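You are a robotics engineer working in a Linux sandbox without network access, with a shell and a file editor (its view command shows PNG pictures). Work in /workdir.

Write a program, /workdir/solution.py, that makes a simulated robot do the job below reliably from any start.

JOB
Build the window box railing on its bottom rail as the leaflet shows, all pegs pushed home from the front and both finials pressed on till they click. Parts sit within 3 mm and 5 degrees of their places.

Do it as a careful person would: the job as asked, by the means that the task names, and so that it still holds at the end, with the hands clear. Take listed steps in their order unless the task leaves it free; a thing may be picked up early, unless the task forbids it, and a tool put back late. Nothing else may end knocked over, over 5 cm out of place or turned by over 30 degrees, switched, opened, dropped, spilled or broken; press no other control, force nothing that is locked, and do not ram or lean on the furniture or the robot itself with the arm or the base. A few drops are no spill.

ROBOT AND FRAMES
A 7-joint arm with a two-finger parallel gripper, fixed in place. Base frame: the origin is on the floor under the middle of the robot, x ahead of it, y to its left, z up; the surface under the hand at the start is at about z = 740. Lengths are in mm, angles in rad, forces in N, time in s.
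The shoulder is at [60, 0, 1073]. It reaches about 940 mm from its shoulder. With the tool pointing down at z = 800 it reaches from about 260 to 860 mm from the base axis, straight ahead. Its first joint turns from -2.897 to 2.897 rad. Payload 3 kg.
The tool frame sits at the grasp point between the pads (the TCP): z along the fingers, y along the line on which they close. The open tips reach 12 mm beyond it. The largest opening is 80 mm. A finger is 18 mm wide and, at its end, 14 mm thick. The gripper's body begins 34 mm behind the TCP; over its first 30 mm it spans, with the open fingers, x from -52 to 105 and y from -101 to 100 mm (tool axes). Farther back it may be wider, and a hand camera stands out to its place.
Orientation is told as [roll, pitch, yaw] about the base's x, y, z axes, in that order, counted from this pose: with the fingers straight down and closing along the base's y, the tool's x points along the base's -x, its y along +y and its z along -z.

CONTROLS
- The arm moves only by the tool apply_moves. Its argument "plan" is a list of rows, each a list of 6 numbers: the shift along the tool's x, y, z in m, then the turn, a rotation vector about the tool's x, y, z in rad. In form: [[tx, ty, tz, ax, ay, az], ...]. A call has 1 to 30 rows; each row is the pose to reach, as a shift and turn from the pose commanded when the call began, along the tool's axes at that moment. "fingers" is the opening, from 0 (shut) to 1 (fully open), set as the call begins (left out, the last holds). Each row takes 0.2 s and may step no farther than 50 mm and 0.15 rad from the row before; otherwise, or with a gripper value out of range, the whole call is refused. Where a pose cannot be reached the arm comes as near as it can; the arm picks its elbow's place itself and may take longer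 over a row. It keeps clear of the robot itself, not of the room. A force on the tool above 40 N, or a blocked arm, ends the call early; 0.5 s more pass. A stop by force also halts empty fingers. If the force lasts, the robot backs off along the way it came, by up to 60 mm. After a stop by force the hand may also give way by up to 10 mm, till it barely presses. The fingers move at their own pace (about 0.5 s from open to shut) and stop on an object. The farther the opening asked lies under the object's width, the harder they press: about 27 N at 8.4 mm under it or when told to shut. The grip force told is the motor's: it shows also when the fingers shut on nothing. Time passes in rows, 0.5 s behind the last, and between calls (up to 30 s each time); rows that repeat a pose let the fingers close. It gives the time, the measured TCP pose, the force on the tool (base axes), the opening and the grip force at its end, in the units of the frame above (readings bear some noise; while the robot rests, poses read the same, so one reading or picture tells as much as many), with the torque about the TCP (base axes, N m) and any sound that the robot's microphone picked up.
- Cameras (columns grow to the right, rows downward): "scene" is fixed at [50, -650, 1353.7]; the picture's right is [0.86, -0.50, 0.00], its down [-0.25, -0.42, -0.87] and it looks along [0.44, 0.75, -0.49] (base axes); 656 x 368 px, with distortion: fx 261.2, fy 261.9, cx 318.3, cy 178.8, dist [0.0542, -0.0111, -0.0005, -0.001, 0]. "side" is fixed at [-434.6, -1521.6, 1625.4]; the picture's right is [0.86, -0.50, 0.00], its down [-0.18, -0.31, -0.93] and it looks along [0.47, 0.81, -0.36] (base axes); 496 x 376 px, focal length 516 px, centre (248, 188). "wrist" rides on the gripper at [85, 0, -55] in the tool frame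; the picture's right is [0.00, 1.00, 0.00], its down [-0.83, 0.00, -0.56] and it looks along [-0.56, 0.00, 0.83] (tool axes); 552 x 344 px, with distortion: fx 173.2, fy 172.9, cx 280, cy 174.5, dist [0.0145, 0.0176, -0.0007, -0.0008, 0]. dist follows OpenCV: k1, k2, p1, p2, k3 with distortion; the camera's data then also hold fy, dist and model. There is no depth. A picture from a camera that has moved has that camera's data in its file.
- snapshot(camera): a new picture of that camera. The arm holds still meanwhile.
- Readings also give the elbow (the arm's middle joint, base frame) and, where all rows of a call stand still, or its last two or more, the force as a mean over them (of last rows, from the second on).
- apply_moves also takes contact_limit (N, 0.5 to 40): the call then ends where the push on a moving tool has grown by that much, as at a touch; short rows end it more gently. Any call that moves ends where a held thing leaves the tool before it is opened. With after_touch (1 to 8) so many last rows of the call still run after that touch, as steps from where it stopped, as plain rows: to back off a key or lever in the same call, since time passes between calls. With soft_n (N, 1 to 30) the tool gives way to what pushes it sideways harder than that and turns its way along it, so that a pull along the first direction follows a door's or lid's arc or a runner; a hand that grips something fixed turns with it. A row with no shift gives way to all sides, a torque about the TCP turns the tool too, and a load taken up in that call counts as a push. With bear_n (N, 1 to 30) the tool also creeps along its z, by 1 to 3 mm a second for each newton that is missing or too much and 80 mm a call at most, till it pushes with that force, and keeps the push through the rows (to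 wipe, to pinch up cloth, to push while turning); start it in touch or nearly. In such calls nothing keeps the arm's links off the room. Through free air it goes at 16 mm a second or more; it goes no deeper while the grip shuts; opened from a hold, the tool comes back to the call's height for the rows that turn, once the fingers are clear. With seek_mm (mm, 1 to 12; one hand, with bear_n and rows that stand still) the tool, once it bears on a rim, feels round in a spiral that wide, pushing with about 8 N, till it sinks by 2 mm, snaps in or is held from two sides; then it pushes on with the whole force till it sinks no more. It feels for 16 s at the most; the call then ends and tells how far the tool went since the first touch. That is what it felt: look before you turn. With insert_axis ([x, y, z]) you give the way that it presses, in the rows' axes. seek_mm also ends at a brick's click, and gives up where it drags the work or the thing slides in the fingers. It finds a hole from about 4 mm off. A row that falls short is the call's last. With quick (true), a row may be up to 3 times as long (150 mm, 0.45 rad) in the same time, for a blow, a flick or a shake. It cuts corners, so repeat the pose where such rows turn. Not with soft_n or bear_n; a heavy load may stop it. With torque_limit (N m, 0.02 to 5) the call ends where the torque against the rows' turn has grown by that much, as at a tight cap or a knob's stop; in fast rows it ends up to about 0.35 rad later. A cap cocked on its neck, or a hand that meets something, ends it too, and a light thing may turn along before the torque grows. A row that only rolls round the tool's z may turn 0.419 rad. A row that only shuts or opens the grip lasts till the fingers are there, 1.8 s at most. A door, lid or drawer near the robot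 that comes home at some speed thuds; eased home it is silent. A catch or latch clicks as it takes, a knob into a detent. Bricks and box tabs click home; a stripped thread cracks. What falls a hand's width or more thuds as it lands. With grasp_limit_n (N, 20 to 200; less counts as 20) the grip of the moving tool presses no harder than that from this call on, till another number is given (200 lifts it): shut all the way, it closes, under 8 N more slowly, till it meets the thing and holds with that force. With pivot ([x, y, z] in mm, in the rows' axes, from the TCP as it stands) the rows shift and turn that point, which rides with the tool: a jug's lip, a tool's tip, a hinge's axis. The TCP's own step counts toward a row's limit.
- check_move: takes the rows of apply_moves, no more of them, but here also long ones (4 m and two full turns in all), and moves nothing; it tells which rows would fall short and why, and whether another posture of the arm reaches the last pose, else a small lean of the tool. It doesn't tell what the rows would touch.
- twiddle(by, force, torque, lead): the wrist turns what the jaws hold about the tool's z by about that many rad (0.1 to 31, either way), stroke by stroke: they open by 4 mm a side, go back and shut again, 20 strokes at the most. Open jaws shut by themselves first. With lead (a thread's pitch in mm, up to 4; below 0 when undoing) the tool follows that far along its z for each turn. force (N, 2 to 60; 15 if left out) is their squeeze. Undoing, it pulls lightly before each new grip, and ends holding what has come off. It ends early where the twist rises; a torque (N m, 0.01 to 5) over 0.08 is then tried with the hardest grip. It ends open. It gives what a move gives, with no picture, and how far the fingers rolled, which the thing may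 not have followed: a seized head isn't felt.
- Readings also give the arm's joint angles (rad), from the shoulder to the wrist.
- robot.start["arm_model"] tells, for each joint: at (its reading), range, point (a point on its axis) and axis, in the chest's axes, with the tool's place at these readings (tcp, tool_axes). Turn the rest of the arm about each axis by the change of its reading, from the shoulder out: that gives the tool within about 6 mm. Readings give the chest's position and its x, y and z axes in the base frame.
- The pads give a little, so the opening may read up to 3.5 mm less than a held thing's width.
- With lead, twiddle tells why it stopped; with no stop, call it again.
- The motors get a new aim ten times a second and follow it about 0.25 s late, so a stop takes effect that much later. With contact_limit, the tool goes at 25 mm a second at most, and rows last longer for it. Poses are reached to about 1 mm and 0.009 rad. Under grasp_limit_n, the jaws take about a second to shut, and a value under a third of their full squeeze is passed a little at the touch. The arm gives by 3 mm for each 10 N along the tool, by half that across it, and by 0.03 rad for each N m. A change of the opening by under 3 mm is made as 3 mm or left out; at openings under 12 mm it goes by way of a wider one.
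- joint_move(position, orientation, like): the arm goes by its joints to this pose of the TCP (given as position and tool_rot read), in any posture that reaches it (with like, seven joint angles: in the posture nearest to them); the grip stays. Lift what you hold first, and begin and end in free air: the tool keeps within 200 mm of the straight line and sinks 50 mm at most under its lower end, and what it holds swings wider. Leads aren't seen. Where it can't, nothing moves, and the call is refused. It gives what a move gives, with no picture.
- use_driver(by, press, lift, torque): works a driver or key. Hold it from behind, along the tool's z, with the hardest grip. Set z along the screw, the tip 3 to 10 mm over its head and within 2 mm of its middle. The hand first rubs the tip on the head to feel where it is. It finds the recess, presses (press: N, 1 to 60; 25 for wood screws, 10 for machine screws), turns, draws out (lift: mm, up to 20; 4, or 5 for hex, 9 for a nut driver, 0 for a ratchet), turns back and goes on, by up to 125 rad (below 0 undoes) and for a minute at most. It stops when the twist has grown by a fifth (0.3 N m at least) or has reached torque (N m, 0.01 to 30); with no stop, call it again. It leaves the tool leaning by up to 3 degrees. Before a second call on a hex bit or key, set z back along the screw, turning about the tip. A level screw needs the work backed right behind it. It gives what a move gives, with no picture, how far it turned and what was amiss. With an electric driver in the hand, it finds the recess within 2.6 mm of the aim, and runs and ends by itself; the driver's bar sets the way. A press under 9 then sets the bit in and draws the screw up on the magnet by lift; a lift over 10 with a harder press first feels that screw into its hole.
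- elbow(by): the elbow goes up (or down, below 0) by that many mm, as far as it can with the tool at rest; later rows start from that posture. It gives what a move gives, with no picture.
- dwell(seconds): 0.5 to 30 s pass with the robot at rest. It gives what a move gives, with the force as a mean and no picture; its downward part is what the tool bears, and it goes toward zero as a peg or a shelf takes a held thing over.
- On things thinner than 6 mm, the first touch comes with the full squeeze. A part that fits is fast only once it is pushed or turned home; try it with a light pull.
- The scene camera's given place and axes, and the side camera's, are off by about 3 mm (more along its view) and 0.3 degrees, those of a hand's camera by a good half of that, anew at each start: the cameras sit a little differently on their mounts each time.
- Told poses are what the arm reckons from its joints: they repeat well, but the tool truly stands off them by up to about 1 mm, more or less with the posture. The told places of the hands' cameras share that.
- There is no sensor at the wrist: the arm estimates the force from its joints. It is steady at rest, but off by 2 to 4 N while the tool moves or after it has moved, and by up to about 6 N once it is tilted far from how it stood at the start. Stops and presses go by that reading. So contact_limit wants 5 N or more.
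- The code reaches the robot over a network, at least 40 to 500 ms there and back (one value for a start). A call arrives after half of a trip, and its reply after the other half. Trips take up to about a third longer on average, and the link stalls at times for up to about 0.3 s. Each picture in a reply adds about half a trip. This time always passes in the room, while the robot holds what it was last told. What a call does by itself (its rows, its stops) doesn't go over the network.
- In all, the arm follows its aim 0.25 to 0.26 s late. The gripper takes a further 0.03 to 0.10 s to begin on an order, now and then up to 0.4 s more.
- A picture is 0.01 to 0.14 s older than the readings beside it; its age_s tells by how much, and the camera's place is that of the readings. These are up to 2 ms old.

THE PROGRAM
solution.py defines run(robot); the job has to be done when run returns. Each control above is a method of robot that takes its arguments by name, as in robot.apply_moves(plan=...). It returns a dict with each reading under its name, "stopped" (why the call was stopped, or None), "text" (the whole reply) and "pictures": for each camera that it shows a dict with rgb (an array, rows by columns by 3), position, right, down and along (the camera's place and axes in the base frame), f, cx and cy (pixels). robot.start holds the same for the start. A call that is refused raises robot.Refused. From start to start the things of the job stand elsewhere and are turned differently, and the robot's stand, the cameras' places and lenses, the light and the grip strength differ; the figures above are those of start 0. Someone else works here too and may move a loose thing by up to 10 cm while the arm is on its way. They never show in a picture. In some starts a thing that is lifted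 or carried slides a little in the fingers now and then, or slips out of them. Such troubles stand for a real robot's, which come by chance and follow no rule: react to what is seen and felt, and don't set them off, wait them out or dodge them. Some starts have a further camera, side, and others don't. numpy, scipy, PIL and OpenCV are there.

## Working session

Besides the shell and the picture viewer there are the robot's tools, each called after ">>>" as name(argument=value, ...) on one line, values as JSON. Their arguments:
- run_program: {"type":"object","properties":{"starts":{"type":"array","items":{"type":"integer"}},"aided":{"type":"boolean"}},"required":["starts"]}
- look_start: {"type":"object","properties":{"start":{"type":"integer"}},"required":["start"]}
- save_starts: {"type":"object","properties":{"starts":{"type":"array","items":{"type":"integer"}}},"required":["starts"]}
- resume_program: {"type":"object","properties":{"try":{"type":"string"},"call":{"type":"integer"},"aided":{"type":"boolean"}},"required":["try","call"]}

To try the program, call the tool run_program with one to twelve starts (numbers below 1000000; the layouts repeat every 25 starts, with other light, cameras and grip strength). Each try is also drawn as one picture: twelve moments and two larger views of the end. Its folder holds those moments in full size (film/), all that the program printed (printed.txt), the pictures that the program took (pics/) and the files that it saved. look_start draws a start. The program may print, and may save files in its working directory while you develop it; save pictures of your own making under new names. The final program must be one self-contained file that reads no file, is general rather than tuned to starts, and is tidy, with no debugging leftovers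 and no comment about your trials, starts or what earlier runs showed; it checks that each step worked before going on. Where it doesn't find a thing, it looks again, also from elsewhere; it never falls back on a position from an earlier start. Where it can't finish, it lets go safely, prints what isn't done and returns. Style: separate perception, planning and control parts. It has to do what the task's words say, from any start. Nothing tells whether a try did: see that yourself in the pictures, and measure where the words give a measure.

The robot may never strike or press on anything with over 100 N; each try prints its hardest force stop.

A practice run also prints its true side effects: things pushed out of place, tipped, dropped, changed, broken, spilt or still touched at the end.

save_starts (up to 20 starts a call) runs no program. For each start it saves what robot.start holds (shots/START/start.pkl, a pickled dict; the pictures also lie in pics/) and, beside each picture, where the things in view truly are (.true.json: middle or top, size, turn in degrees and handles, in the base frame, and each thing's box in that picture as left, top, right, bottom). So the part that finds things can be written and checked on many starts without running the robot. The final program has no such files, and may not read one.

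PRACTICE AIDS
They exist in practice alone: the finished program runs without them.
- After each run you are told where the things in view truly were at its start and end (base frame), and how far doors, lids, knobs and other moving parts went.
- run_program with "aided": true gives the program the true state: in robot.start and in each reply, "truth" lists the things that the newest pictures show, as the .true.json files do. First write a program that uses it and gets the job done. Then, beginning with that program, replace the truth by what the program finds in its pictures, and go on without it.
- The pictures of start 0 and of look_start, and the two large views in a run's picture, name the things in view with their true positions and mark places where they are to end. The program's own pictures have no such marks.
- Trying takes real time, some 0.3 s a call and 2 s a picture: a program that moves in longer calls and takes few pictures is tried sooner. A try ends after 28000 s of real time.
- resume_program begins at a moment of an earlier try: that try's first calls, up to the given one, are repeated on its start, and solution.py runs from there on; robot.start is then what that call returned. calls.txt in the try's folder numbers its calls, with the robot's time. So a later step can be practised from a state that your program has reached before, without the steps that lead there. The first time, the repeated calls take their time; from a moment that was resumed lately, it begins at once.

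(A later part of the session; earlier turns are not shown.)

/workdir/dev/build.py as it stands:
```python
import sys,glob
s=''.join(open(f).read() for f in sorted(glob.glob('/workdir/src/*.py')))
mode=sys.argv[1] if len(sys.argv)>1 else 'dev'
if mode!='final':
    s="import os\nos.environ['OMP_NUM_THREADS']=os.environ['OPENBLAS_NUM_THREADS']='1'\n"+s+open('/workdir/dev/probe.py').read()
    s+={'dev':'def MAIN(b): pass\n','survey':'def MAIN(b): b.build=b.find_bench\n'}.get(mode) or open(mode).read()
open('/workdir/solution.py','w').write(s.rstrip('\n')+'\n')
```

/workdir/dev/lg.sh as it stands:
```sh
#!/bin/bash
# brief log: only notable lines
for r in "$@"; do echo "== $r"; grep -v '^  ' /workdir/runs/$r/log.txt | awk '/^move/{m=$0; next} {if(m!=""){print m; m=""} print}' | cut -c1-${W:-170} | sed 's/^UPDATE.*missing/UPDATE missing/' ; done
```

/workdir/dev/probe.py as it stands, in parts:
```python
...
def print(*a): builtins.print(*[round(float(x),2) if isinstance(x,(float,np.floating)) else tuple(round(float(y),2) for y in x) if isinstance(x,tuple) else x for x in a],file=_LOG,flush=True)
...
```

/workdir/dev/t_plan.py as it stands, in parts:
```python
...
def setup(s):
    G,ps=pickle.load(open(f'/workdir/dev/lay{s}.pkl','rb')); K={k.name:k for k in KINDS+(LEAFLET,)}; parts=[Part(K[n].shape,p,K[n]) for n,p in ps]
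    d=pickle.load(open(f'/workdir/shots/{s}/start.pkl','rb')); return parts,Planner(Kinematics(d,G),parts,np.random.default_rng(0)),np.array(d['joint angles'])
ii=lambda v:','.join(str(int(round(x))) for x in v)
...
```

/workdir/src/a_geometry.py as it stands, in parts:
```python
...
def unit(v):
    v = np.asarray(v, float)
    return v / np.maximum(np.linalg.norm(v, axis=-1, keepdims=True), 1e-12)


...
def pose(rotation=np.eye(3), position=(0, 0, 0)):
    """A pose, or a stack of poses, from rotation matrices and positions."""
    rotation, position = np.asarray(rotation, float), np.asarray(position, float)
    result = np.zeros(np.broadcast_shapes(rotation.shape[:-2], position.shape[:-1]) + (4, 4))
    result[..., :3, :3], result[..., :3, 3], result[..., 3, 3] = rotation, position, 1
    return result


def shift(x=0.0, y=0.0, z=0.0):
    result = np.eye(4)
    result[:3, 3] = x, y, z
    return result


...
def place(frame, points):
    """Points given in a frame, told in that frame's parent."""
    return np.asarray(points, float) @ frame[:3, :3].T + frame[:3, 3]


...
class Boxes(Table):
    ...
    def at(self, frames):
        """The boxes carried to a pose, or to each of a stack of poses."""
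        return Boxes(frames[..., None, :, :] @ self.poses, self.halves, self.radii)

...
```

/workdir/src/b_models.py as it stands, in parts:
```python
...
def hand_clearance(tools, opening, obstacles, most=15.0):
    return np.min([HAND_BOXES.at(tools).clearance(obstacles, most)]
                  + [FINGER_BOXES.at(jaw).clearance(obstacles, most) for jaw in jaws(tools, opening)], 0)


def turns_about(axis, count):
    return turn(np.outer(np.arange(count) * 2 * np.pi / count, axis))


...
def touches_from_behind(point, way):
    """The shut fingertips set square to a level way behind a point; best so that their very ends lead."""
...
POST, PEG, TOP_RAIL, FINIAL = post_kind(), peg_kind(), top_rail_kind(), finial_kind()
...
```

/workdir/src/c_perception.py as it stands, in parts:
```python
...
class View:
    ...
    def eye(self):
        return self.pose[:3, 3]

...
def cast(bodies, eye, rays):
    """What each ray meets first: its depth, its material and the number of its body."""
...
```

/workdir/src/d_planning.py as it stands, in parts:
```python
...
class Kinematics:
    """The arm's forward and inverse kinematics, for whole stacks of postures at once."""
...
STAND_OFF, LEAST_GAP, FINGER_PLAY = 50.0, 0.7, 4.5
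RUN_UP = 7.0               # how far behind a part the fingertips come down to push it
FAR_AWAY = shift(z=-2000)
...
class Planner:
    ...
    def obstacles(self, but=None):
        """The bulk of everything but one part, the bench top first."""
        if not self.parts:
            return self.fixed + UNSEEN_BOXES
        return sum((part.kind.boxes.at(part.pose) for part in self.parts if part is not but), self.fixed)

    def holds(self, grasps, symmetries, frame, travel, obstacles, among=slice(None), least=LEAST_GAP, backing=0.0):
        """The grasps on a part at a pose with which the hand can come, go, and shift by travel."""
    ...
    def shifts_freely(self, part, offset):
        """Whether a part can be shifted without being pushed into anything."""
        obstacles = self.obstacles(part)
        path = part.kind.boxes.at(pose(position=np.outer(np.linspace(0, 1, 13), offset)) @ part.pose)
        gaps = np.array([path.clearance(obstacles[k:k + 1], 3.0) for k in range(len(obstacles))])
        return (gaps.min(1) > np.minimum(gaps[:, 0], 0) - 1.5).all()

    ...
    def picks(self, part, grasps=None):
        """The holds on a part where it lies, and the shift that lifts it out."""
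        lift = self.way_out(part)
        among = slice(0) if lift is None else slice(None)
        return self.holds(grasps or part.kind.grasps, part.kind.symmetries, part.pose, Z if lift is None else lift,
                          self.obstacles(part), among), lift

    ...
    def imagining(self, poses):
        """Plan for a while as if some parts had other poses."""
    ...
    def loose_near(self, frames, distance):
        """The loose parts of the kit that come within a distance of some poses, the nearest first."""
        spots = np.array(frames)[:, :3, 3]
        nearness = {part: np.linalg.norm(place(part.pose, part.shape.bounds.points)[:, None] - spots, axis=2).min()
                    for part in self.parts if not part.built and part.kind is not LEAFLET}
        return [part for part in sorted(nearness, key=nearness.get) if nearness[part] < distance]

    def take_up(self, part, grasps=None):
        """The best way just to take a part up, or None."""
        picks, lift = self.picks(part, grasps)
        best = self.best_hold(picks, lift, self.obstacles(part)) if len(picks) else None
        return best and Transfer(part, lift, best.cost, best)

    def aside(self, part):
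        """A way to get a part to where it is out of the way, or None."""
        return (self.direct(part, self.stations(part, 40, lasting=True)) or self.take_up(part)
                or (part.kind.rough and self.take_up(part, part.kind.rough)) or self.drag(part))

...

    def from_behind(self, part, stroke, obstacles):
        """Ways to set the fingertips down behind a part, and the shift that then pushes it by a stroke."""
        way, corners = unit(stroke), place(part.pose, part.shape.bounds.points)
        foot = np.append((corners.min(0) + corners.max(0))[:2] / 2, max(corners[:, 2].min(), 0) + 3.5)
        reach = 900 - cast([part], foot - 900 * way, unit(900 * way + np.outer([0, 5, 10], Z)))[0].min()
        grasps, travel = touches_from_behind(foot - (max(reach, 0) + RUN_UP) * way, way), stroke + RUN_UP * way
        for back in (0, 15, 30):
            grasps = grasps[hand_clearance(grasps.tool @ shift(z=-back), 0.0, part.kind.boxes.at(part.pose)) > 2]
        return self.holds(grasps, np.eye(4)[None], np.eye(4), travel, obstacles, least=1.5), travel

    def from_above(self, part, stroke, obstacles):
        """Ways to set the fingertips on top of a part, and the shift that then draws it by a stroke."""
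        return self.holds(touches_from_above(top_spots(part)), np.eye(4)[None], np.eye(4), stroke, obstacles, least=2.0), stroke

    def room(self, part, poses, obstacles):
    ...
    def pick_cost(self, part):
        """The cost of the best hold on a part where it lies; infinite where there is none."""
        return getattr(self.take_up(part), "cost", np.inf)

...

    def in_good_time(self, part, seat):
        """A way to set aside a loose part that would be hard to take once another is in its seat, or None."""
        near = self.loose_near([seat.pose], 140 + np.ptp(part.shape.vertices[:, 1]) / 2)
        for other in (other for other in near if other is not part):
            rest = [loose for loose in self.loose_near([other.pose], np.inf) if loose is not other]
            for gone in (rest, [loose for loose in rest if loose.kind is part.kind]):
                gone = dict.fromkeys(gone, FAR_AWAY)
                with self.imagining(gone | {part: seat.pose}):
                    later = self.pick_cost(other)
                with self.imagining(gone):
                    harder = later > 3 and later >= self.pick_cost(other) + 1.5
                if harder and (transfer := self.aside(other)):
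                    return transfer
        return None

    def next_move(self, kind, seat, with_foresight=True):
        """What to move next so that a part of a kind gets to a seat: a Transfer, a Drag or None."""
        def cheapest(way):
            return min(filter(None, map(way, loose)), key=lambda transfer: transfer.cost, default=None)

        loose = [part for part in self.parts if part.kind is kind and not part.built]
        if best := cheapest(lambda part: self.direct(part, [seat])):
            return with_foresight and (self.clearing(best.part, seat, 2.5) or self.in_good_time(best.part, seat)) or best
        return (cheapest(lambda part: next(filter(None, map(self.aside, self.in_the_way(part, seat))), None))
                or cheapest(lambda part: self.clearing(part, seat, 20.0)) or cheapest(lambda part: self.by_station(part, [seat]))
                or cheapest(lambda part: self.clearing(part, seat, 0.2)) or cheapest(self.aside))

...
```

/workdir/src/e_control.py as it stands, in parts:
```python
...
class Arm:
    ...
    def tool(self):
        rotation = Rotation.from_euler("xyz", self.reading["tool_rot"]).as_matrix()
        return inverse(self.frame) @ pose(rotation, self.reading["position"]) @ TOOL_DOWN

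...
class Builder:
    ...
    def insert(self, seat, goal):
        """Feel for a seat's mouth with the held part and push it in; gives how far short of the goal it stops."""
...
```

```bash
cd /workdir && dev/lg.sh 010_start12 | head -20; grep '^move' runs/010_start12/log.txt | head -8; cd dev; cat > t_drag.py <<'E'
from t_plan import *
for s in map(int,sys.argv[1:]):
    parts,P,q=setup(s)
    print(s,[(p.kind.name[:4],ii(p.pose[:3,3]),ii(10*p.pose[:3,0 if p.kind is PEG else 2])) for p in parts if p.kind in(PEG,POST,FINIAL,TOP_RAIL)],ii(P.arm.points[0]))
    for p in parts:
        if p.kind is PEG and p.pose[2,3]<12:
            print(' picks',len(P.picks(p)[0]),P.pick_cost(p),'rough',len(P.picks(p,PEG.rough)[0]),bool(P.take_up(p,PEG.rough)))
            ob=P.obstacles(p)
            print([ (len(h:=P.from_behind(p,25*d,ob)[0]), int(P.shifts_freely(p,25*d))) for d in turns_about(Z,12)[:,:3,0]])
E
python t_drag.py 2 12
```

```text
== 010_start12
bench 0.81 [-0.679 -0.631  1.642 -0.    -0.    -0.007]
UPDATE [('leaf', [182, -10, 0]), ('hear', [-150, 300, 84]), ('fir ', [-150, 370, 84]), ('fir ', [-90, 300, 84]), ('hear', [-90, 370, 84]), ('fir ', [-30, 300, 84]), ('hea
move Transfer post [-112, -301, 33] [0, 200, 130] 3.22 t 34.6
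GRIP SHIFT [-2.8 -0.4  0.4  0.  -1.2 -0.1] 0.95 0.65 4374
move Transfer post [-221, -208, 17] [0, -200, 130] 1.66 t 101.7
CONFIRM post False [0. 0. 0. 0. 0. 0.] 0.12 0.56 2209
SETBACK the post is not where it was # 66
UPDATE [('hear', [-150, 300, 84]), ('fir ', [-150, 370, 84]), ('fir ', [-90, 300, 84]), ('hear', [-90, 370, 84]), ('fir ', [-30, 300, 83]), ('hear', [-30, 371, 83]), ('he
move Transfer finial [-89, -198, 24] [-218, -310, 24] 0.79 t 259.0
CONFIRM finial False [0. 0. 0. 0. 0. 0.] -0.91 0.13 1293
CONFIRM finial True [-7.6 15.  -0.4 -0.5 -7.1 -1.3] 0.97 0.65 1540
move Transfer heart board [-30, 371, 83] [0, 51, 118] 0.45 t 412.1
SETBACK the part has slipped out # 281
UPDATE [('fir ', [-150, 370, 84]), ('fir ', [-90, 300, 84]), ('fir ', [-30, 300, 83]), ('hear', [30, 300, 83]), ('top ', [-155, 0, 27]), ('fini', [-235, -308, 23]), ('peg
move Transfer fir board [-30, 300, 83] [0, 102, 118] 0.49 t 581.4
INSERTED 2.0 calls 13
move Transfer finial [-235, -308, 23] [0, 200, 240] 0.73 t 741.8
GRIP SHIFT [-0.8  0.2 -0.   0.2  4.2  0.1] 1.00 0.85 3555
INSERTED 0.0 calls 10
move Transfer post [-112, -301, 33] [0, 200, 130] 3.22 t 34.6
move Transfer post [-221, -208, 17] [0, -200, 130] 1.66 t 101.7
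move Transfer post [-221, -208, 17] [0, -200, 130] 1.7 t 155.1
move Transfer peg [-63, -389, 20] [-10, 200, 45] 2.12 t 200.3
move Transfer finial [-89, -198, 24] [-218, -310, 24] 0.79 t 259.0
move Transfer peg [-82, -231, 7] [-10, -200, 45] 1.98 t 298.8
move Transfer heart board [-150, 300, 84] [0, -153, 118] 0.46 t 352.0
move Transfer heart board [-90, 370, 84] [0, -51, 118] 0.46 t 382.9
2 [('top ', '-155,0,27', '0,0,10'), ('post', '-86,-172,17', '-1,10,0'), ('post', '-87,-290,34', '-10,1,-3'), ('fini', '-147,-358,24', '0,0,10'), ('fini', '-230,-264,24', '0,0,10'), ('peg', '-63,-353,21', '10,0,0'), ('peg', '-63,-389,20', '10,0,0'), ('peg', '51,-200,7', '-7,-7,-1'), ('peg', '-56,-318,21', '10,0,0')] -573,-226,334
 picks 0 inf rough 0 False
[(0, 0), (0, 1), (0, 1), (0, 1), (0, 1), (0, 1), (0, 1), (0, 1), (0, 1), (0, 1), (0, 1), (0, 1)]
12 [('top ', '-155,0,27', '0,0,10'), ('post', '-112,-301,33', '-10,-1,-1'), ('post', '-221,-208,17', '4,-9,0'), ('fini', '-89,-198,25', '0,0,10'), ('fini', '-130,-342,24', '0,0,10'), ('peg', '-62,-318,20', '10,0,0'), ('peg', '-62,-353,21', '10,0,0'), ('peg', '-63,-389,20', '10,0,0'), ('peg', '-82,-231,7', '8,-6,-1')] -504,-186,332
 picks 0 inf rough 0 False
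[(0, 0), (0, 0), (0, 0), (0, 0), (0, 0), (0, 1), (0, 1), (0, 1), (0, 0), (0, 0), (0, 0), (0, 1)]
```

```bash
cd /workdir && python - <<'E'
p='src/d_planning.py'; s=open(p).read()
old=s[s.index('    def in_good_time'):s.index('    def next_move')]
new='''    def in_good_time(self, part, seat):
        """A way to set aside a loose part that would be hard to take once another is in its seat, or None."""
        def cost(other, gone, built):
            with self.imagining(dict.fromkeys(gone, FAR_AWAY) | ({part: seat.pose} if built else {})):
                return self.pick_cost(other)

        near = self.loose_near([seat.pose], 140 + np.ptp(part.shape.vertices[:, 1]) / 2)
        for other in (other for other in near if other is not part):
            rest = [loose for loose in self.loose_near([other.pose], np.inf) if loose is not other]
            fellows = [loose for loose in rest if loose.kind is part.kind]
            harder = (cost(other, rest, True) >= max(3, cost(other, rest, False) + 1.5)
                      or cost(other, fellows, True) > max(3, cost(other, fellows, False) + 1.5))
            if harder and (transfer := self.aside(other)):
                return transfer
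        return None

'''
s=s.replace(old,new)
open(p,'w').write(s)
E
cd dev; cat > /tmp/a.py <<'E'
import sys; sys.path.insert(0,'/workdir/dev')
from t_plan import *
parts,P,q=setup(2); part=[p for p in parts if p.kind is PEG and p.pose[2,3]<12][0]; ob=P.obstacles(part)
for way in turns_about(Z,8)[:,:3,0]:
    corners=place(part.pose, part.shape.bounds.points)
    foot = np.append((corners.min(0) + corners.max(0))[:2] / 2, max(corners[:, 2].min(), 0) + 3.5)
    reach = 900 - cast([part], foot - 900 * way, unit(900 * way + np.outer([0, 5, 10], Z)))[0].min()
    g=touches_from_behind(foot - (max(reach, 0) + RUN_UP) * way, way)
    print(way,foot,reach,len(g),np.percentile(hand_clearance(g.tool,0.0,part.kind.boxes.at(part.pose)),[10,50,100]),np.percentile(hand_clearance(g.tool,0.0,ob),[10,50,100]),np.percentile(hand_clearance(g.tool,0.0,ob[:1]),[10,50,100]))
E
python /tmp/a.py
```

```text
[1. 0. 0.] [  50.97 -200.4     3.5 ] 5.3139855149762525 80 [-5.26 -1.52 13.78] [-56.32 -28.48  -7.87] [-56.32  -8.13   3.78]
[0.71 0.71 0.  ] [  50.97 -200.4     3.5 ] 29.850812460444445 80 [ 6.5   7.88 15.  ] [-56.32 -32.14 -13.08] [-56.32  -8.13   3.78]
[0. 1. 0.] [  50.97 -200.4     3.5 ] 5.197553876231268 80 [-4.87 -1.23 13.83] [-56.32 -33.35   3.58] [-56.32  -8.13   3.78]
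[-0.71  0.71  0.  ] [  50.97 -200.4     3.5 ] 3.8710573582612824 80 [ 1.74  5.   12.89] [-76.55 -34.47  -1.14] [-56.32  -8.13   3.78]
[-1.  0.  0.] [  50.97 -200.4     3.5 ] 5.606807255661579 80 [-11.16  -5.    11.56] [-58.52 -35.39   1.45] [-56.32  -8.13   3.78]
[-0.71 -0.71  0.  ] [  50.97 -200.4     3.5 ] 30.684403371823123 80 [ 4.4   6.1  12.79] [-77.33 -47.05 -17.63] [-56.32  -8.13   3.78]
[-0. -1.  0.] [  50.97 -200.4     3.5 ] 5.4623393020677895 80 [-10.87  -4.57  11.91] [-66.23 -35.59   3.57] [-56.32  -8.13   3.78]
[ 0.71 -0.71  0.  ] [  50.97 -200.4     3.5 ] 3.8021737508734077 80 [ 2.25  4.94 13.23] [-56.32 -35.59 -10.39] [-56.32  -8.13   3.78]
```

```bash
cd /workdir && python - <<'E'
p='src/d_planning.py'; s=open(p).read()
old=s[s.index('    def from_behind('):s.index('    def from_above(')]
new='''    def from_behind(self, part, stroke, obstacles):
        """Ways to set the fingertips down behind a part, and the shift that then pushes it by a stroke."""
        way, corners = unit(stroke), place(part.pose, part.shape.bounds.points)
        grasps = touches_from_behind(np.append(part.pose[:2, 3], max(corners[:, 2].min(), 0) + 3.5), way)
        for _ in range(80):
            near = np.min([hand_clearance(grasps.tool @ shift(z=-back), 0.0, part.kind.boxes.at(part.pose))
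                           for back in (0, 20)], 0) < RUN_UP
            grasps.tool[near, :3, 3] -= 3 * way
            if not near.any():
                break
        travel = stroke + RUN_UP * way
        return self.holds(grasps, np.eye(4)[None], np.eye(4), travel, obstacles, least=1.5), travel

'''
s=s.replace(old,new).replace("RUN_UP = 7.0","RUN_UP = 4.0")
open(p,'w').write(s)
E
cd dev; time python t_drag.py 2;  (python t_plan.py 19 2 > /tmp/p1.txt 2>&1 &) ; python t_plan.py 8 12 > /tmp/p2.txt 2>&1; sleep 20; cat /tmp/p1.txt /tmp/p2.txt
```

```text
2 [('top ', '-155,0,27', '0,0,10'), ('post', '-86,-172,17', '-1,10,0'), ('post', '-87,-290,34', '-10,1,-3'), ('fini', '-147,-358,24', '0,0,10'), ('fini', '-230,-264,24', '0,0,10'), ('peg', '-63,-353,21', '10,0,0'), ('peg', '-63,-389,20', '10,0,0'), ('peg', '51,-200,7', '-7,-7,-1'), ('peg', '-56,-318,21', '10,0,0')] -573,-226,334
 picks 0 inf rough 0 False
[(0, 0), (0, 1), (0, 1), (4, 1), (0, 1), (0, 1), (0, 1), (0, 1), (0, 1), (0, 1), (0, 1), (0, 1)]
== 19
  finial -45,-203,25 > 153,-253,24 c0.3 tilt 11,9 3s 
  post -264,-203,17 > 0,-200,130 c2.9 tilt 0,89 8s 
  peg -63,-281,21 > -10,200,45 c2.2 tilt 14,31 9s  | total 58 route mean/max [0.71 3.35 3.18] [1.44 7.   5.  ]
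== 2
  DRAG peg 51,-200,7 by -6,-24,0
  rough peg w31.0 tilt 5
  peg 45,-224,7 > 170,-313,7 c0.4 tilt 5,4 5s 
  peg -63,-389,20 > -10,200,45 c2.0 tilt 24,33 8s 
  peg -63,-353,21 > -10,-200,45 c1.9 tilt 27,22 9s  | total 65 route mean/max [0.63 3.35 3.18] [1.04 6.   6.  ]
== 8
  finial -47,-209,25 > 154,-295,24 c0.3 tilt 1,0 3s 
  peg -63,-281,21 > -10,200,45 c2.1 tilt 23,33 9s  | total 61 route mean/max [0.71 3.41 3.  ] [1.63 6.   5.  ]
== 12
  post -221,-208,17 > 0,-200,130 c1.7 tilt 30,59 10s 
  peg -63,-389,20 > -10,200,45 c2.1 tilt 24,33 9s 
  finial -89,-198,25 > -213,-295,24 c0.8 tilt 25,24 6s 
  peg -62,-353,21 > -10,-200,45 c2.0 tilt 28,27 13s  | total 76 route mean/max [0.61 3.12 3.12] [1.43 5.   5.  ]
real	0m4.099s
user	0m3.902s
sys	0m0.196s
```

```bash
cd /workdir
python dev/build.py dev && python -c "import solution" ; rm -f log.txt
```

```text
(no output)
```

>>> run_program(starts=[2,8,17,19,20,21,22,23,24,0,4,5], aided=true)

```text
start 2: the program ran to its end; ended at 869 s after 576 calls; force stops 0; side effects: none; picture: runs/012_start2/film.png
truly, at the start (base frame, mm): heart board middle [-14.0, 672.0, 824.0], turned -45.0 degrees; fir board middle [-64.0, 721.0, 824.0], turned -45.0 degrees; heart board middle [-21.0, 764.0, 824.0], turned -45.0 degrees; fir board middle [28.0, 714.0, 824.0], turned -45.0 degrees; heart board middle [113.0, 799.0, 824.0], turned -45.0 degrees; fir board middle [71.0, 757.0, 824.0], turned -45.0 degrees; heart board middle [21.0, 806.0, 824.0], turned -45.0 degrees; railing post middle [365.0, 383.0, 757.0], turned -127.0 degrees; peg middle [482.0, 460.0, 747.0], turned -179.0 degrees; peg middle [489.0, 302.0, 760.0], turned -43.0 degrees; railing post middle [448.0, 299.0, 774.0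], turned -153.0 degrees; peg middle [509.0, 272.0, 760.0], turned -45.0 degrees; peg middle [535.0, 246.0, 760.0], turned -45.0 degrees; top rail middle [194.0, 456.0, 767.0], turned -45.0 degrees; finial middle [328.0, 216.0, 764.0], turned -61.0 degrees; finial middle [453.0, 208.0, 764.0], turned -53.0 degrees
truly, at the end (base frame, mm): heart board middle [412.0, 457.0, 858.0], turned -45.0 degrees; fir board middle [304.0, 566.0, 858.0], turned -45.0 degrees; heart board middle [340.0, 529.0, 858.0], turned -45.0 degrees; fir board middle [376.0, 493.0, 858.0], turned -45.0 degrees; heart board middle [196.0, 674.0, 858.0], turned -45.0 degrees; fir board middle [232.0, 638.0, 858.0], turned -45.0 degrees; heart board middle [268.0, 601.0, 858.0], turned -45.0 degrees; railing post middle [446.0, 424.0, 869.0], turned 135.0 degrees; peg middle [439.0, 418.0, 939.0], turned -45.0 degrees; peg middle [156.0, 700.0, 939.0], turned -45.0 degrees; railing post middle [163.0, 707.0, 869.0], turned -44.0 degrees; peg middle [439.0, 417.0, 784.0], turned -44.0 degrees; peg middle [156.0, 700.0, 784.0], turned -43.0 degrees; top rail middle [305.0, 566.0, 941.0], turned -45.0 degrees; finial middle [446.0, 424.0, 980.0], turned -76.0 degrees; finial middle [163.0, 707.0, 980.0], turned -15.0 degrees

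start 8: the program ran to its end; ended at 1096 s after 682 calls; force stops 0; side effects: none; picture: runs/012_start8/film.png
truly, at the start (base frame, mm): heart board middle [415.0, 535.0, 824.0], turned -90.0 degrees; fir board middle [415.0, 605.0, 824.0], turned -90.0 degrees; heart board middle [475.0, 605.0, 824.0], turned -90.0 degrees; fir board middle [475.0, 535.0, 824.0], turned -90.0 degrees; heart board middle [595.0, 535.0, 824.0], turned -90.0 degrees; fir board middle [535.0, 535.0, 824.0], turned -90.0 degrees; heart board middle [535.0, 605.0, 824.0], turned -90.0 degrees; railing post middle [476.0, 85.0, 757.0], turned -82.0 degrees; peg middle [502.0, -46.0, 760.0], turned -90.0 degrees; peg middle [502.0, -82.0, 760.0], turned -90.0 degrees; railing post middle [683.0, -48.0, 757.0], turned 26.0 degrees; peg middle [502.0, -118.0, 760.0], turned -90.0 degrees; peg middle [482.0, -191.0, 747.0], turned 76.0 degrees; top rail middle [409.0, 235.0, 767.0], turned -90.0 degrees; finial middle [518.0, 26.0, 764.0], turned -79.0 degrees; finial middle [325.0, -135.0, 764.0], turned -126.0 degrees
truly, at the end (base frame, mm): heart board middle [565.0, 82.0, 858.0], turned -90.0 degrees; fir board middle [565.0, 235.0, 858.0], turned -90.0 degrees; heart board middle [565.0, 184.0, 858.0], turned -90.0 degrees; fir board middle [565.0, 133.0, 858.0], turned -90.0 degrees; heart board middle [565.0, 388.0, 858.0], turned -90.0 degrees; fir board middle [565.0, 337.0, 858.0], turned -90.0 degrees; heart board middle [565.0, 286.0, 858.0], turned -90.0 degrees; railing post middle [565.0, 35.0, 869.0], turned -90.0 degrees; peg middle [555.0, 35.0, 784.0], turned -90.0 degrees; peg middle [556.0, 434.0, 939.0], turned -90.0 degrees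; railing post middle [565.0, 435.0, 869.0], turned 90.0 degrees; peg middle [555.0, 435.0, 785.0], turned -89.0 degrees; peg middle [556.0, 35.0, 939.0], turned 90.0 degrees; top rail middle [565.0, 235.0, 941.0], turned -90.0 degrees; finial middle [565.0, 435.0, 980.0], turned 24.0 degrees; finial middle [565.0, 35.0, 980.0], turned 7.0 degrees

start 17: the program ran to its end; ended at 966 s after 641 calls; force stops 1, the hardest at 41 N; side effects: none; picture: runs/012_start17/film.png
truly, at the start (base frame, mm): heart board middle [601.0, 85.0, 824.0], turned -135.0 degrees; fir board middle [651.0, 134.0, 824.0], turned -135.0 degrees; heart board middle [693.0, 92.0, 824.0], turned -135.0 degrees; fir board middle [643.0, 42.0, 824.0], turned -135.0 degrees; heart board middle [728.0, -42.0, 824.0], turned -135.0 degrees; fir board middle [686.0, 0.0, 824.0], turned -135.0 degrees; heart board middle [735.0, 49.0, 824.0], turned -135.0 degrees; railing post middle [392.0, -539.0, 757.0], turned -174.0 degrees; peg middle [252.0, -388.0, 760.0], turned -135.0 degrees; peg middle [227.0, -413.0, 760.0], turned -135.0 degrees; railing post middle [462.0, -326.0, 841.0], turned -10.0 degrees; peg middle [201.0, -439.0, 760.0], turned -135.0 degrees; peg middle [176.0, -464.0, 760.0], turned -135.0 degrees; top rail middle [385.0, -124.0, 767.0], turned -135.0 degrees; finial middle [171.0, -327.0, 764.0], turned -144.0 degrees; finial middle [106.0, -308.0, 764.0], turned -152.0 degrees
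truly, at the end (base frame, mm): heart board middle [387.0, -342.0, 858.0], turned -135.0 degrees; fir board middle [567.0, -161.0, 858.0], turned 45.0 degrees; heart board middle [459.0, -269.0, 858.0], turned -135.0 degrees; fir board middle [423.0, -306.0, 858.0], turned -135.0 degrees; heart board middle [603.0, -125.0, 858.0], turned -135.0 degrees; fir board middle [495.0, -233.0, 858.0], turned -135.0 degrees; heart board middle [531.0, -197.0, 858.0], turned -135.0 degrees; railing post middle [354.0, -374.0, 870.0], turned 45.0 degrees; peg middle [347.0, -368.0, 784.0], turned -135.0 degrees; peg middle [347.0, -368.0, 939.0], turned -135.0 degrees; railing post middle [636.0, -92.0, 870.0], turned 45.0 degrees; peg middle [630.0, -85.0, 939.0], turned -135.0 degrees; peg middle [629.0, -85.0, 785.0], turned -135.0 degrees; top rail middle [495.0, -233.0, 941.0], turned -135.0 degrees; finial middle [353.0, -375.0, 980.0], turned -147.0 degrees; finial middle [637.0, -92.0, 980.0], turned -102.0 degrees

start 19: the program ran to its end; ended at 992 s after 602 calls; force stops 0; side effects: none; picture: runs/012_start19/film.png
truly, at the start (base frame, mm): heart board middle [-14.0, 601.0, 824.0], turned -45.0 degrees; fir board middle [-64.0, 651.0, 824.0], turned -45.0 degrees; heart board middle [-21.0, 693.0, 824.0], turned -45.0 degrees; fir board middle [28.0, 643.0, 824.0], turned -45.0 degrees; heart board middle [113.0, 728.0, 824.0], turned -45.0 degrees; fir board middle [71.0, 686.0, 824.0], turned -45.0 degrees; heart board middle [21.0, 735.0, 824.0], turned -45.0 degrees; railing post middle [261.0, 165.0, 757.0], turned -114.0 degrees; peg middle [459.0, 252.0, 760.0], turned -45.0 degrees; peg middle [484.0, 227.0, 760.0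], turned -45.0 degrees; railing post middle [610.0, 388.0, 757.0], turned 12.0 degrees; peg middle [509.0, 201.0, 760.0], turned -45.0 degrees; peg middle [535.0, 176.0, 760.0], turned -45.0 degrees; top rail middle [194.0, 385.0, 767.0], turned -45.0 degrees; finial middle [416.0, 320.0, 764.0], turned -62.0 degrees; finial middle [437.0, 67.0, 764.0], turned -55.0 degrees
truly, at the end (base frame, mm): heart board middle [412.0, 386.0, 858.0], turned -45.0 degrees; fir board middle [232.0, 567.0, 858.0], turned -45.0 degrees; heart board middle [340.0, 459.0, 858.0], turned -45.0 degrees; fir board middle [376.0, 423.0, 858.0], turned -45.0 degrees; heart board middle [195.0, 603.0, 858.0], turned -45.0 degrees; fir board middle [304.0, 495.0, 858.0], turned -45.0 degrees; heart board middle [268.0, 531.0, 858.0], turned -45.0 degrees; railing post middle [446.0, 354.0, 869.0], turned 135.0 degrees; peg middle [156.0, 630.0, 939.0], turned -45.0 degrees; peg middle [440.0, 347.0, 939.0], turned -45.0 degrees; railing post middle [163.0, 636.0, 869.0], turned -45.0 degrees; peg middle [439.0, 346.0, 784.0], turned -45.0 degrees; peg middle [156.0, 630.0, 784.0], turned -45.0 degrees; top rail middle [304.0, 495.0, 941.0], turned -45.0 degrees; finial middle [163.0, 636.0, 980.0], turned 25.0 degrees; finial middle [446.0, 354.0, 980.0], turned -22.0 degrees

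start 20: the program ran to its end; ended at 760 s after 464 calls; force stops 0; side effects: none; picture: runs/012_start20/film.png
truly, at the start (base frame, mm): heart board middle [57.0, 601.0, 824.0], turned -45.0 degrees; fir board middle [7.0, 651.0, 824.0], turned -45.0 degrees; heart board middle [49.0, 693.0, 824.0], turned -45.0 degrees; fir board middle [99.0, 643.0, 824.0], turned -45.0 degrees; heart board middle [184.0, 728.0, 824.0], turned -45.0 degrees; fir board middle [141.0, 686.0, 824.0], turned -45.0 degrees; heart board middle [92.0, 735.0, 824.0], turned -45.0 degrees; railing post middle [387.0, 422.0, 840.0], turned 55.0 degrees; peg middle [529.0, 252.0, 760.0], turned -45.0 degrees; peg middle [555.0, 227.0, 760.0], turned -45.0 degrees; railing post middle [704.0, 336.0, 757.0], turned 46.0 degrees; peg middle [580.0, 201.0, 760.0], turned -45.0 degrees; peg middle [606.0, 176.0, 760.0], turned -45.0 degrees; top rail middle [268.0, 404.0, 767.0], turned 127.0 degrees; finial middle [477.0, 161.0, 764.0], turned -23.0 degrees; finial middle [517.0, 109.0, 764.0], turned -43.0 degrees
truly, at the end (base frame, mm): heart board middle [483.0, 386.0, 858.0], turned -45.0 degrees; fir board middle [375.0, 495.0, 858.0], turned -45.0 degrees; heart board middle [411.0, 459.0, 858.0], turned -45.0 degrees; fir board middle [447.0, 423.0, 858.0], turned -45.0 degrees; heart board middle [266.0, 603.0, 858.0], turned -45.0 degrees; fir board middle [303.0, 567.0, 858.0], turned -45.0 degrees; heart board middle [339.0, 531.0, 858.0], turned -45.0 degrees; railing post middle [233.0, 636.0, 869.0], turned 135.0 degrees; peg middle [227.0, 630.0, 784.0], turned -44.0 degrees; peg middle [226.0, 630.0, 939.0], turned -45.0 degrees; railing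 post middle [516.0, 354.0, 869.0], turned 135.0 degrees; peg middle [509.0, 347.0, 784.0], turned -45.0 degrees; top rail middle [375.0, 495.0, 941.0], turned 135.0 degrees; finial middle [516.0, 354.0, 980.0], turned -4.0 degrees; finial middle [233.0, 636.0, 980.0], turned 30.0 degrees; railing leaflet middle [513.0, 623.0, 873.0], turned -46.0 degrees

start 21: the program ran to its end; ended at 792 s after 519 calls; force stops 2, the hardest at 40 N; side effects: none; picture: runs/012_start21/film.png
truly, at the start (base frame, mm): heart board middle [21.0, 636.0, 824.0], turned -45.0 degrees; fir board middle [-28.0, 686.0, 824.0], turned -45.0 degrees; heart board middle [14.0, 728.0, 824.0], turned -45.0 degrees; fir board middle [64.0, 679.0, 824.0], turned -45.0 degrees; heart board middle [148.0, 764.0, 824.0], turned -45.0 degrees; fir board middle [106.0, 721.0, 824.0], turned -45.0 degrees; heart board middle [57.0, 771.0, 824.0], turned -45.0 degrees; railing post middle [672.0, 354.0, 757.0], turned 23.0 degrees; peg middle [494.0, 287.0, 760.0], turned -45.0 degrees; peg middle [519.0, 262.0, 760.0], turned -45.0 degrees; railing post middle [365.0, 177.0, 757.0], turned 34.0 degrees; peg middle [545.0, 237.0, 760.0], turned -45.0 degrees; peg middle [570.0, 211.0, 760.0], turned -45.0 degrees; top rail middle [230.0, 421.0, 767.0], turned -45.0 degrees; finial middle [408.0, 328.0, 764.0], turned -64.0 degrees; finial middle [486.0, 178.0, 764.0], turned -31.0 degrees
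truly, at the end (base frame, mm): heart board middle [448.0, 422.0, 858.0], turned -45.0 degrees; fir board middle [340.0, 530.0, 858.0], turned -45.0 degrees; heart board middle [376.0, 494.0, 858.0], turned -45.0 degrees; fir board middle [412.0, 458.0, 858.0], turned -45.0 degrees; heart board middle [304.0, 566.0, 858.0], turned -45.0 degrees; fir board middle [267.0, 602.0, 858.0], turned -45.0 degrees; heart board middle [231.0, 639.0, 858.0], turned -45.0 degrees; railing post middle [481.0, 389.0, 869.0], turned 135.0 degrees; peg middle [191.0, 665.0, 939.0], turned -45.0 degrees; peg middle [474.0, 382.0, 939.0], turned -45.0 degrees; railing post middle [198.0, 672.0, 869.0], turned 135.0 degrees; peg middle [474.0, 382.0, 784.0], turned -45.0 degrees; peg middle [191.0, 665.0, 784.0], turned -44.0 degrees; top rail middle [340.0, 530.0, 941.0], turned -45.0 degrees; finial middle [481.0, 389.0, 980.0], turned -65.0 degrees; finial middle [198.0, 672.0, 980.0], turned 21.0 degrees

start 22: the program ran to its end; ended at 109 s after 74 calls; force stops 0; side effects: none; picture: runs/012_start22/film.png
truly, at the start (base frame, mm): heart board middle [415.0, 535.0, 824.0], turned -90.0 degrees; fir board middle [415.0, 605.0, 824.0], turned -90.0 degrees; heart board middle [475.0, 605.0, 824.0], turned -90.0 degrees; fir board middle [475.0, 535.0, 824.0], turned -90.0 degrees; heart board middle [595.0, 535.0, 824.0], turned -90.0 degrees; fir board middle [535.0, 535.0, 824.0], turned -90.0 degrees; heart board middle [535.0, 605.0, 824.0], turned -90.0 degrees; railing post middle [500.0, 174.0, 757.0], turned -18.0 degrees; peg middle [502.0, -46.0, 760.0], turned -90.0 degrees; peg middle [502.0, -82.0, 760.0], turned -90.0 degrees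; railing post middle [674.0, -41.0, 757.0], turned -161.0 degrees; peg middle [502.0, -118.0, 760.0], turned -90.0 degrees; peg middle [502.0, -154.0, 760.0], turned -90.0 degrees; top rail middle [410.0, 235.0, 767.0], turned -90.0 degrees; finial middle [345.0, -53.0, 764.0], turned -127.0 degrees; finial middle [321.0, -117.0, 764.0], turned -90.0 degrees
truly, at the end (base frame, mm): heart board middle [415.0, 535.0, 824.0], turned -90.0 degrees; fir board middle [415.0, 605.0, 824.0], turned -90.0 degrees; heart board middle [475.0, 605.0, 824.0], turned -90.0 degrees; fir board middle [475.0, 535.0, 824.0], turned -90.0 degrees; heart board middle [595.0, 535.0, 824.0], turned -90.0 degrees; fir board middle [535.0, 535.0, 824.0], turned -90.0 degrees; heart board middle [535.0, 605.0, 824.0], turned -90.0 degrees; railing post middle [500.0, 174.0, 757.0], turned -18.0 degrees; peg middle [502.0, -46.0, 760.0], turned -90.0 degrees; peg middle [502.0, -82.0, 760.0], turned -90.0 degrees; railing post middle [671.0, -41.0, 757.0], turned -158.0 degrees; peg middle [502.0, -118.0, 760.0], turned -90.0 degrees; peg middle [502.0, -154.0, 760.0], turned -90.0 degrees; top rail middle [410.0, 235.0, 767.0], turned -90.0 degrees; finial middle [345.0, -53.0, 764.0], turned -127.0 degrees; finial middle [321.0, -117.0, 764.0], turned -90.0 degrees

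start 23: the program ran to its end; ended at 833 s after 484 calls; force stops 1, the hardest at 40 N; side effects: none; picture: runs/012_start23/film.png
truly, at the start (base frame, mm): heart board middle [-14.0, 601.0, 824.0], turned -45.0 degrees; fir board middle [-64.0, 651.0, 824.0], turned -45.0 degrees; heart board middle [-21.0, 693.0, 824.0], turned -45.0 degrees; fir board middle [28.0, 643.0, 824.0], turned -45.0 degrees; heart board middle [113.0, 728.0, 824.0], turned -45.0 degrees; fir board middle [71.0, 686.0, 824.0], turned -45.0 degrees; heart board middle [21.0, 735.0, 824.0], turned -45.0 degrees; railing post middle [594.0, 355.0, 757.0], turned 65.0 degrees; peg middle [459.0, 252.0, 760.0], turned -45.0 degrees; peg middle [484.0, 227.0, 760.0], turned -45.0 degrees; railing post middle [402.0, 89.0, 757.0], turned -102.0 degrees; peg middle [509.0, 201.0, 760.0], turned -45.0 degrees; peg middle [535.0, 176.0, 760.0], turned -45.0 degrees; top rail middle [194.0, 385.0, 767.0], turned -45.0 degrees; finial middle [402.0, 318.0, 764.0], turned -56.0 degrees; finial middle [430.0, 180.0, 764.0], turned -59.0 degrees
truly, at the end (base frame, mm): heart board middle [413.0, 387.0, 858.0], turned -45.0 degrees; fir board middle [304.0, 495.0, 858.0], turned -45.0 degrees; heart board middle [340.0, 459.0, 858.0], turned -45.0 degrees; fir board middle [376.0, 423.0, 858.0], turned -45.0 degrees; heart board middle [196.0, 603.0, 858.0], turned -45.0 degrees; fir board middle [232.0, 567.0, 858.0], turned -45.0 degrees; heart board middle [268.0, 531.0, 858.0], turned -45.0 degrees; railing post middle [163.0, 636.0, 869.0], turned 135.0 degrees; peg middle [156.0, 629.0, 939.0], turned -45.0 degrees; peg middle [440.0, 347.0, 939.0],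 turned -45.0 degrees; railing post middle [446.0, 354.0, 869.0], turned 135.0 degrees; peg middle [438.0, 347.0, 784.0], turned -45.0 degrees; peg middle [156.0, 629.0, 784.0], turned -45.0 degrees; top rail middle [305.0, 495.0, 941.0], turned -45.0 degrees; finial middle [163.0, 636.0, 980.0], turned -20.0 degrees; finial middle [446.0, 354.0, 980.0], turned -44.0 degrees

start 24: the program ran to its end; ended at 797 s after 501 calls; force stops 0; side effects: none; picture: runs/012_start24/film.png
truly, at the start (base frame, mm): heart board middle [21.0, 707.0, 824.0], turned -45.0 degrees; fir board middle [-29.0, 757.0, 824.0], turned -45.0 degrees; heart board middle [14.0, 799.0, 824.0], turned -45.0 degrees; fir board middle [63.0, 750.0, 824.0], turned -45.0 degrees; heart board middle [148.0, 834.0, 824.0], turned -45.0 degrees; fir board middle [106.0, 792.0, 824.0], turned -45.0 degrees; heart board middle [56.0, 841.0, 824.0], turned -45.0 degrees; railing post middle [591.0, 488.0, 757.0], turned 132.0 degrees; peg middle [494.0, 358.0, 760.0], turned -45.0 degrees; peg middle [519.0, 333.0, 760.0], turned -45.0 degrees; railing post middle [316.0, 269.0, 757.0], turned 34.0 degrees; peg middle [545.0, 307.0, 760.0], turned -45.0 degrees; peg middle [570.0, 282.0, 760.0], turned -45.0 degrees; top rail middle [230.0, 492.0, 767.0], turned -45.0 degrees; finial middle [457.0, 277.0, 764.0], turned -23.0 degrees; finial middle [501.0, 230.0, 764.0], turned -74.0 degrees
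truly, at the end (base frame, mm): heart board middle [448.0, 493.0, 858.0], turned -45.0 degrees; fir board middle [339.0, 601.0, 858.0], turned -45.0 degrees; heart board middle [376.0, 565.0, 858.0], turned -45.0 degrees; fir board middle [412.0, 529.0, 858.0], turned -45.0 degrees; heart board middle [231.0, 709.0, 858.0], turned -45.0 degrees; fir board middle [267.0, 673.0, 858.0], turned -45.0 degrees; heart board middle [303.0, 637.0, 858.0], turned 135.0 degrees; railing post middle [481.0, 460.0, 869.0], turned 135.0 degrees; peg middle [191.0, 736.0, 785.0], turned -44.0 degrees; peg middle [191.0, 736.0, 939.0], turned -45.0 degrees; railing post middle [198.0, 742.0, 869.0], turned 135.0 degrees; peg middle [475.0, 453.0, 939.0], turned -45.0 degrees; peg middle [473.0, 453.0, 784.0], turned -45.0 degrees; top rail middle [339.0, 602.0, 941.0], turned -45.0 degrees; finial middle [481.0, 460.0, 980.0], turned -10.0 degrees; finial middle [198.0, 742.0, 980.0], turned -30.0 degrees

start 0: the program ran to its end; ended at 750 s after 456 calls; force stops 2, the hardest at 41 N; side effects: none; picture: runs/012_start0/film.png
truly, at the start (base frame, mm): heart board middle [415.0, 485.0, 824.0], turned -90.0 degrees; fir board middle [415.0, 555.0, 824.0], turned -90.0 degrees; heart board middle [475.0, 555.0, 824.0], turned -90.0 degrees; fir board middle [475.0, 485.0, 824.0], turned -90.0 degrees; heart board middle [595.0, 485.0, 824.0], turned -90.0 degrees; fir board middle [535.0, 485.0, 824.0], turned -90.0 degrees; heart board middle [535.0, 555.0, 824.0], turned -90.0 degrees; railing post middle [762.0, -237.0, 757.0], turned 93.0 degrees; peg middle [503.0, -96.0, 760.0], turned -88.0 degrees; peg middle [502.0, -132.0, 760.0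], turned -90.0 degrees; railing post middle [441.0, -73.0, 760.0], turned 107.0 degrees; peg middle [502.0, -168.0, 760.0], turned -90.0 degrees; peg middle [502.0, -204.0, 760.0], turned -90.0 degrees; top rail middle [430.0, 181.0, 767.0], turned -90.0 degrees; finial middle [411.0, -126.0, 764.0], turned -80.0 degrees; finial middle [410.0, -185.0, 764.0], turned -90.0 degrees
truly, at the end (base frame, mm): heart board middle [565.0, 32.0, 858.0], turned -90.0 degrees; fir board middle [565.0, 185.0, 858.0], turned -90.0 degrees; heart board middle [565.0, 134.0, 858.0], turned -90.0 degrees; fir board middle [565.0, 83.0, 858.0], turned -90.0 degrees; heart board middle [565.0, 338.0, 858.0], turned -90.0 degrees; fir board middle [565.0, 287.0, 858.0], turned -90.0 degrees; heart board middle [565.0, 236.0, 858.0], turned -90.0 degrees; railing post middle [565.0, 385.0, 869.0], turned 90.0 degrees; peg middle [556.0, -15.0, 939.0], turned -90.0 degrees; peg middle [556.0, 385.0, 939.0], turned -90.0 degrees; railing post middle [565.0, -15.0, 869.0], turned -90.0 degrees; peg middle [555.0, -15.0, 784.0], turned -90.0 degrees; peg middle [555.0, 385.0, 784.0], turned -89.0 degrees; top rail middle [566.0, 185.0, 941.0], turned -90.0 degrees; finial middle [565.0, -15.0, 980.0], turned -63.0 degrees; finial middle [565.0, 385.0, 980.0], turned -35.0 degrees

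start 4: the program ran to its end; ended at 981 s after 529 calls; force stops 0; side effects: none; picture: runs/012_start4/film.png
truly, at the start (base frame, mm): heart board middle [415.0, 485.0, 824.0], turned -90.0 degrees; fir board middle [415.0, 555.0, 824.0], turned -90.0 degrees; heart board middle [475.0, 555.0, 824.0], turned -90.0 degrees; fir board middle [475.0, 485.0, 824.0], turned -90.0 degrees; heart board middle [595.0, 485.0, 824.0], turned -90.0 degrees; fir board middle [535.0, 485.0, 824.0], turned -90.0 degrees; heart board middle [535.0, 555.0, 824.0], turned -90.0 degrees; railing post middle [699.0, -178.0, 757.0], turned 133.0 degrees; peg middle [502.0, -96.0, 760.0], turned -90.0 degrees; peg middle [502.0, -132.0, 760.0], turned -90.0 degrees; railing post middle [614.0, -69.0, 757.0], turned -85.0 degrees; peg middle [502.0, -168.0, 760.0], turned -90.0 degrees; peg middle [502.0, -204.0, 760.0], turned -90.0 degrees; top rail middle [422.0, 211.0, 767.0], turned -92.0 degrees; finial middle [327.0, -19.0, 764.0], turned -64.0 degrees; finial middle [362.0, -208.0, 764.0], turned -69.0 degrees
truly, at the end (base frame, mm): heart board middle [565.0, 32.0, 858.0], turned -90.0 degrees; fir board middle [565.0, 185.0, 858.0], turned -90.0 degrees; heart board middle [565.0, 134.0, 858.0], turned -90.0 degrees; fir board middle [565.0, 83.0, 858.0], turned -90.0 degrees; heart board middle [565.0, 338.0, 858.0], turned -90.0 degrees; fir board middle [565.0, 287.0, 858.0], turned -90.0 degrees; heart board middle [565.0, 236.0, 858.0], turned -90.0 degrees; railing post middle [565.0, 385.0, 869.0], turned -90.0 degrees; peg middle [555.0, 384.0, 784.0], turned -90.0 degrees; peg middle [555.0, -16.0, 784.0], turned -90.0 degrees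; railing post middle [565.0, -15.0, 869.0], turned 90.0 degrees; peg middle [556.0, 385.0, 939.0], turned -90.0 degrees; peg middle [556.0, -16.0, 939.0], turned -90.0 degrees; top rail middle [565.0, 185.0, 941.0], turned -90.0 degrees; finial middle [565.0, -15.0, 980.0], turned 164.0 degrees; finial middle [565.0, 385.0, 980.0], turned -14.0 degrees

start 5: the program ran to its end; ended at 901 s after 540 calls; force stops 1, the hardest at 40 N; side effects: none; picture: runs/012_start5/film.png
truly, at the start (base frame, mm): heart board middle [-14.0, 672.0, 824.0], turned -45.0 degrees; fir board middle [-64.0, 721.0, 824.0], turned -45.0 degrees; heart board middle [-22.0, 764.0, 824.0], turned -45.0 degrees; fir board middle [28.0, 714.0, 824.0], turned -45.0 degrees; heart board middle [113.0, 799.0, 824.0], turned -45.0 degrees; fir board middle [70.0, 757.0, 824.0], turned -45.0 degrees; heart board middle [21.0, 806.0, 824.0], turned -45.0 degrees; railing post middle [290.0, 445.0, 757.0], turned 61.0 degrees; peg middle [458.0, 323.0, 760.0], turned -45.0 degrees; peg middle [484.0, 298.0, 760.0], turned -45.0 degrees; railing post middle [689.0, 448.0, 757.0], turned -154.0 degrees; peg middle [509.0, 272.0, 760.0], turned -45.0 degrees; peg middle [535.0, 247.0, 760.0], turned -45.0 degrees; top rail middle [203.0, 434.0, 767.0], turned 138.0 degrees; finial middle [407.0, 241.0, 764.0], turned -69.0 degrees; finial middle [404.0, 127.0, 764.0], turned -26.0 degrees
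truly, at the end (base frame, mm): heart board middle [412.0, 458.0, 858.0], turned -45.0 degrees; fir board middle [304.0, 565.0, 858.0], turned -45.0 degrees; heart board middle [340.0, 529.0, 858.0], turned -45.0 degrees; fir board middle [376.0, 493.0, 858.0], turned -45.0 degrees; heart board middle [195.0, 674.0, 858.0], turned -45.0 degrees; fir board middle [232.0, 637.0, 858.0], turned -45.0 degrees; heart board middle [268.0, 601.0, 858.0], turned -45.0 degrees; railing post middle [446.0, 424.0, 869.0], turned 135.0 degrees; peg middle [156.0, 700.0, 784.0], turned -44.0 degrees; peg middle [155.0, 700.0, 939.0], turned -45.0 degrees; railing post middle [163.0, 707.0, 869.0], turned 135.0 degrees; peg middle [439.0, 418.0, 939.0], turned -45.0 degrees; peg middle [438.0, 418.0, 784.0], turned -45.0 degrees; top rail middle [304.0, 566.0, 941.0], turned 135.0 degrees; finial middle [163.0, 707.0, 980.0], turned -27.0 degrees; finial middle [446.0, 424.0, 980.0], turned -4.0 degrees
```

```bash
cd /workdir
for n in 20 21 22 23 24; do cp runs/012_start$n/lay.pkl dev/lay$n.pkl; done; W=200 dev/lg.sh 012_start22; cat runs/012_start22/printed.txt | tail -5
```

```text
== 012_start22
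bench 0.22 [-2.245 -3.946  0.078 -0.009  0.004 -0.003]
SETBACK there is no free way for the arm # 39
SETBACK there is no free way for the arm # 39
SETBACK there is no free way for the arm # 39
bench 0.07 [ 0.002 -0.009  0.026  0.     0.     0.   ]
bench 0.14 [-0.019  0.288  0.39   0.001  0.001  0.   ]
SETBACK the bottom rail is not found # 74
Giving up: the bottom rail is not found.
SETBACK the camera cannot get a view # 74
Not done: posts (2 not in place), lower pegs (2 not in place), heart boards (4 not in place), fir boards (3 not in place), top rail (1 not in place), upper pegs (2 not in place), finials (2 not in pla
END 151 cpu 23 t 108.8cp: cannot stat 'runs/012_start22/lay.pkl': No such file or directory
```

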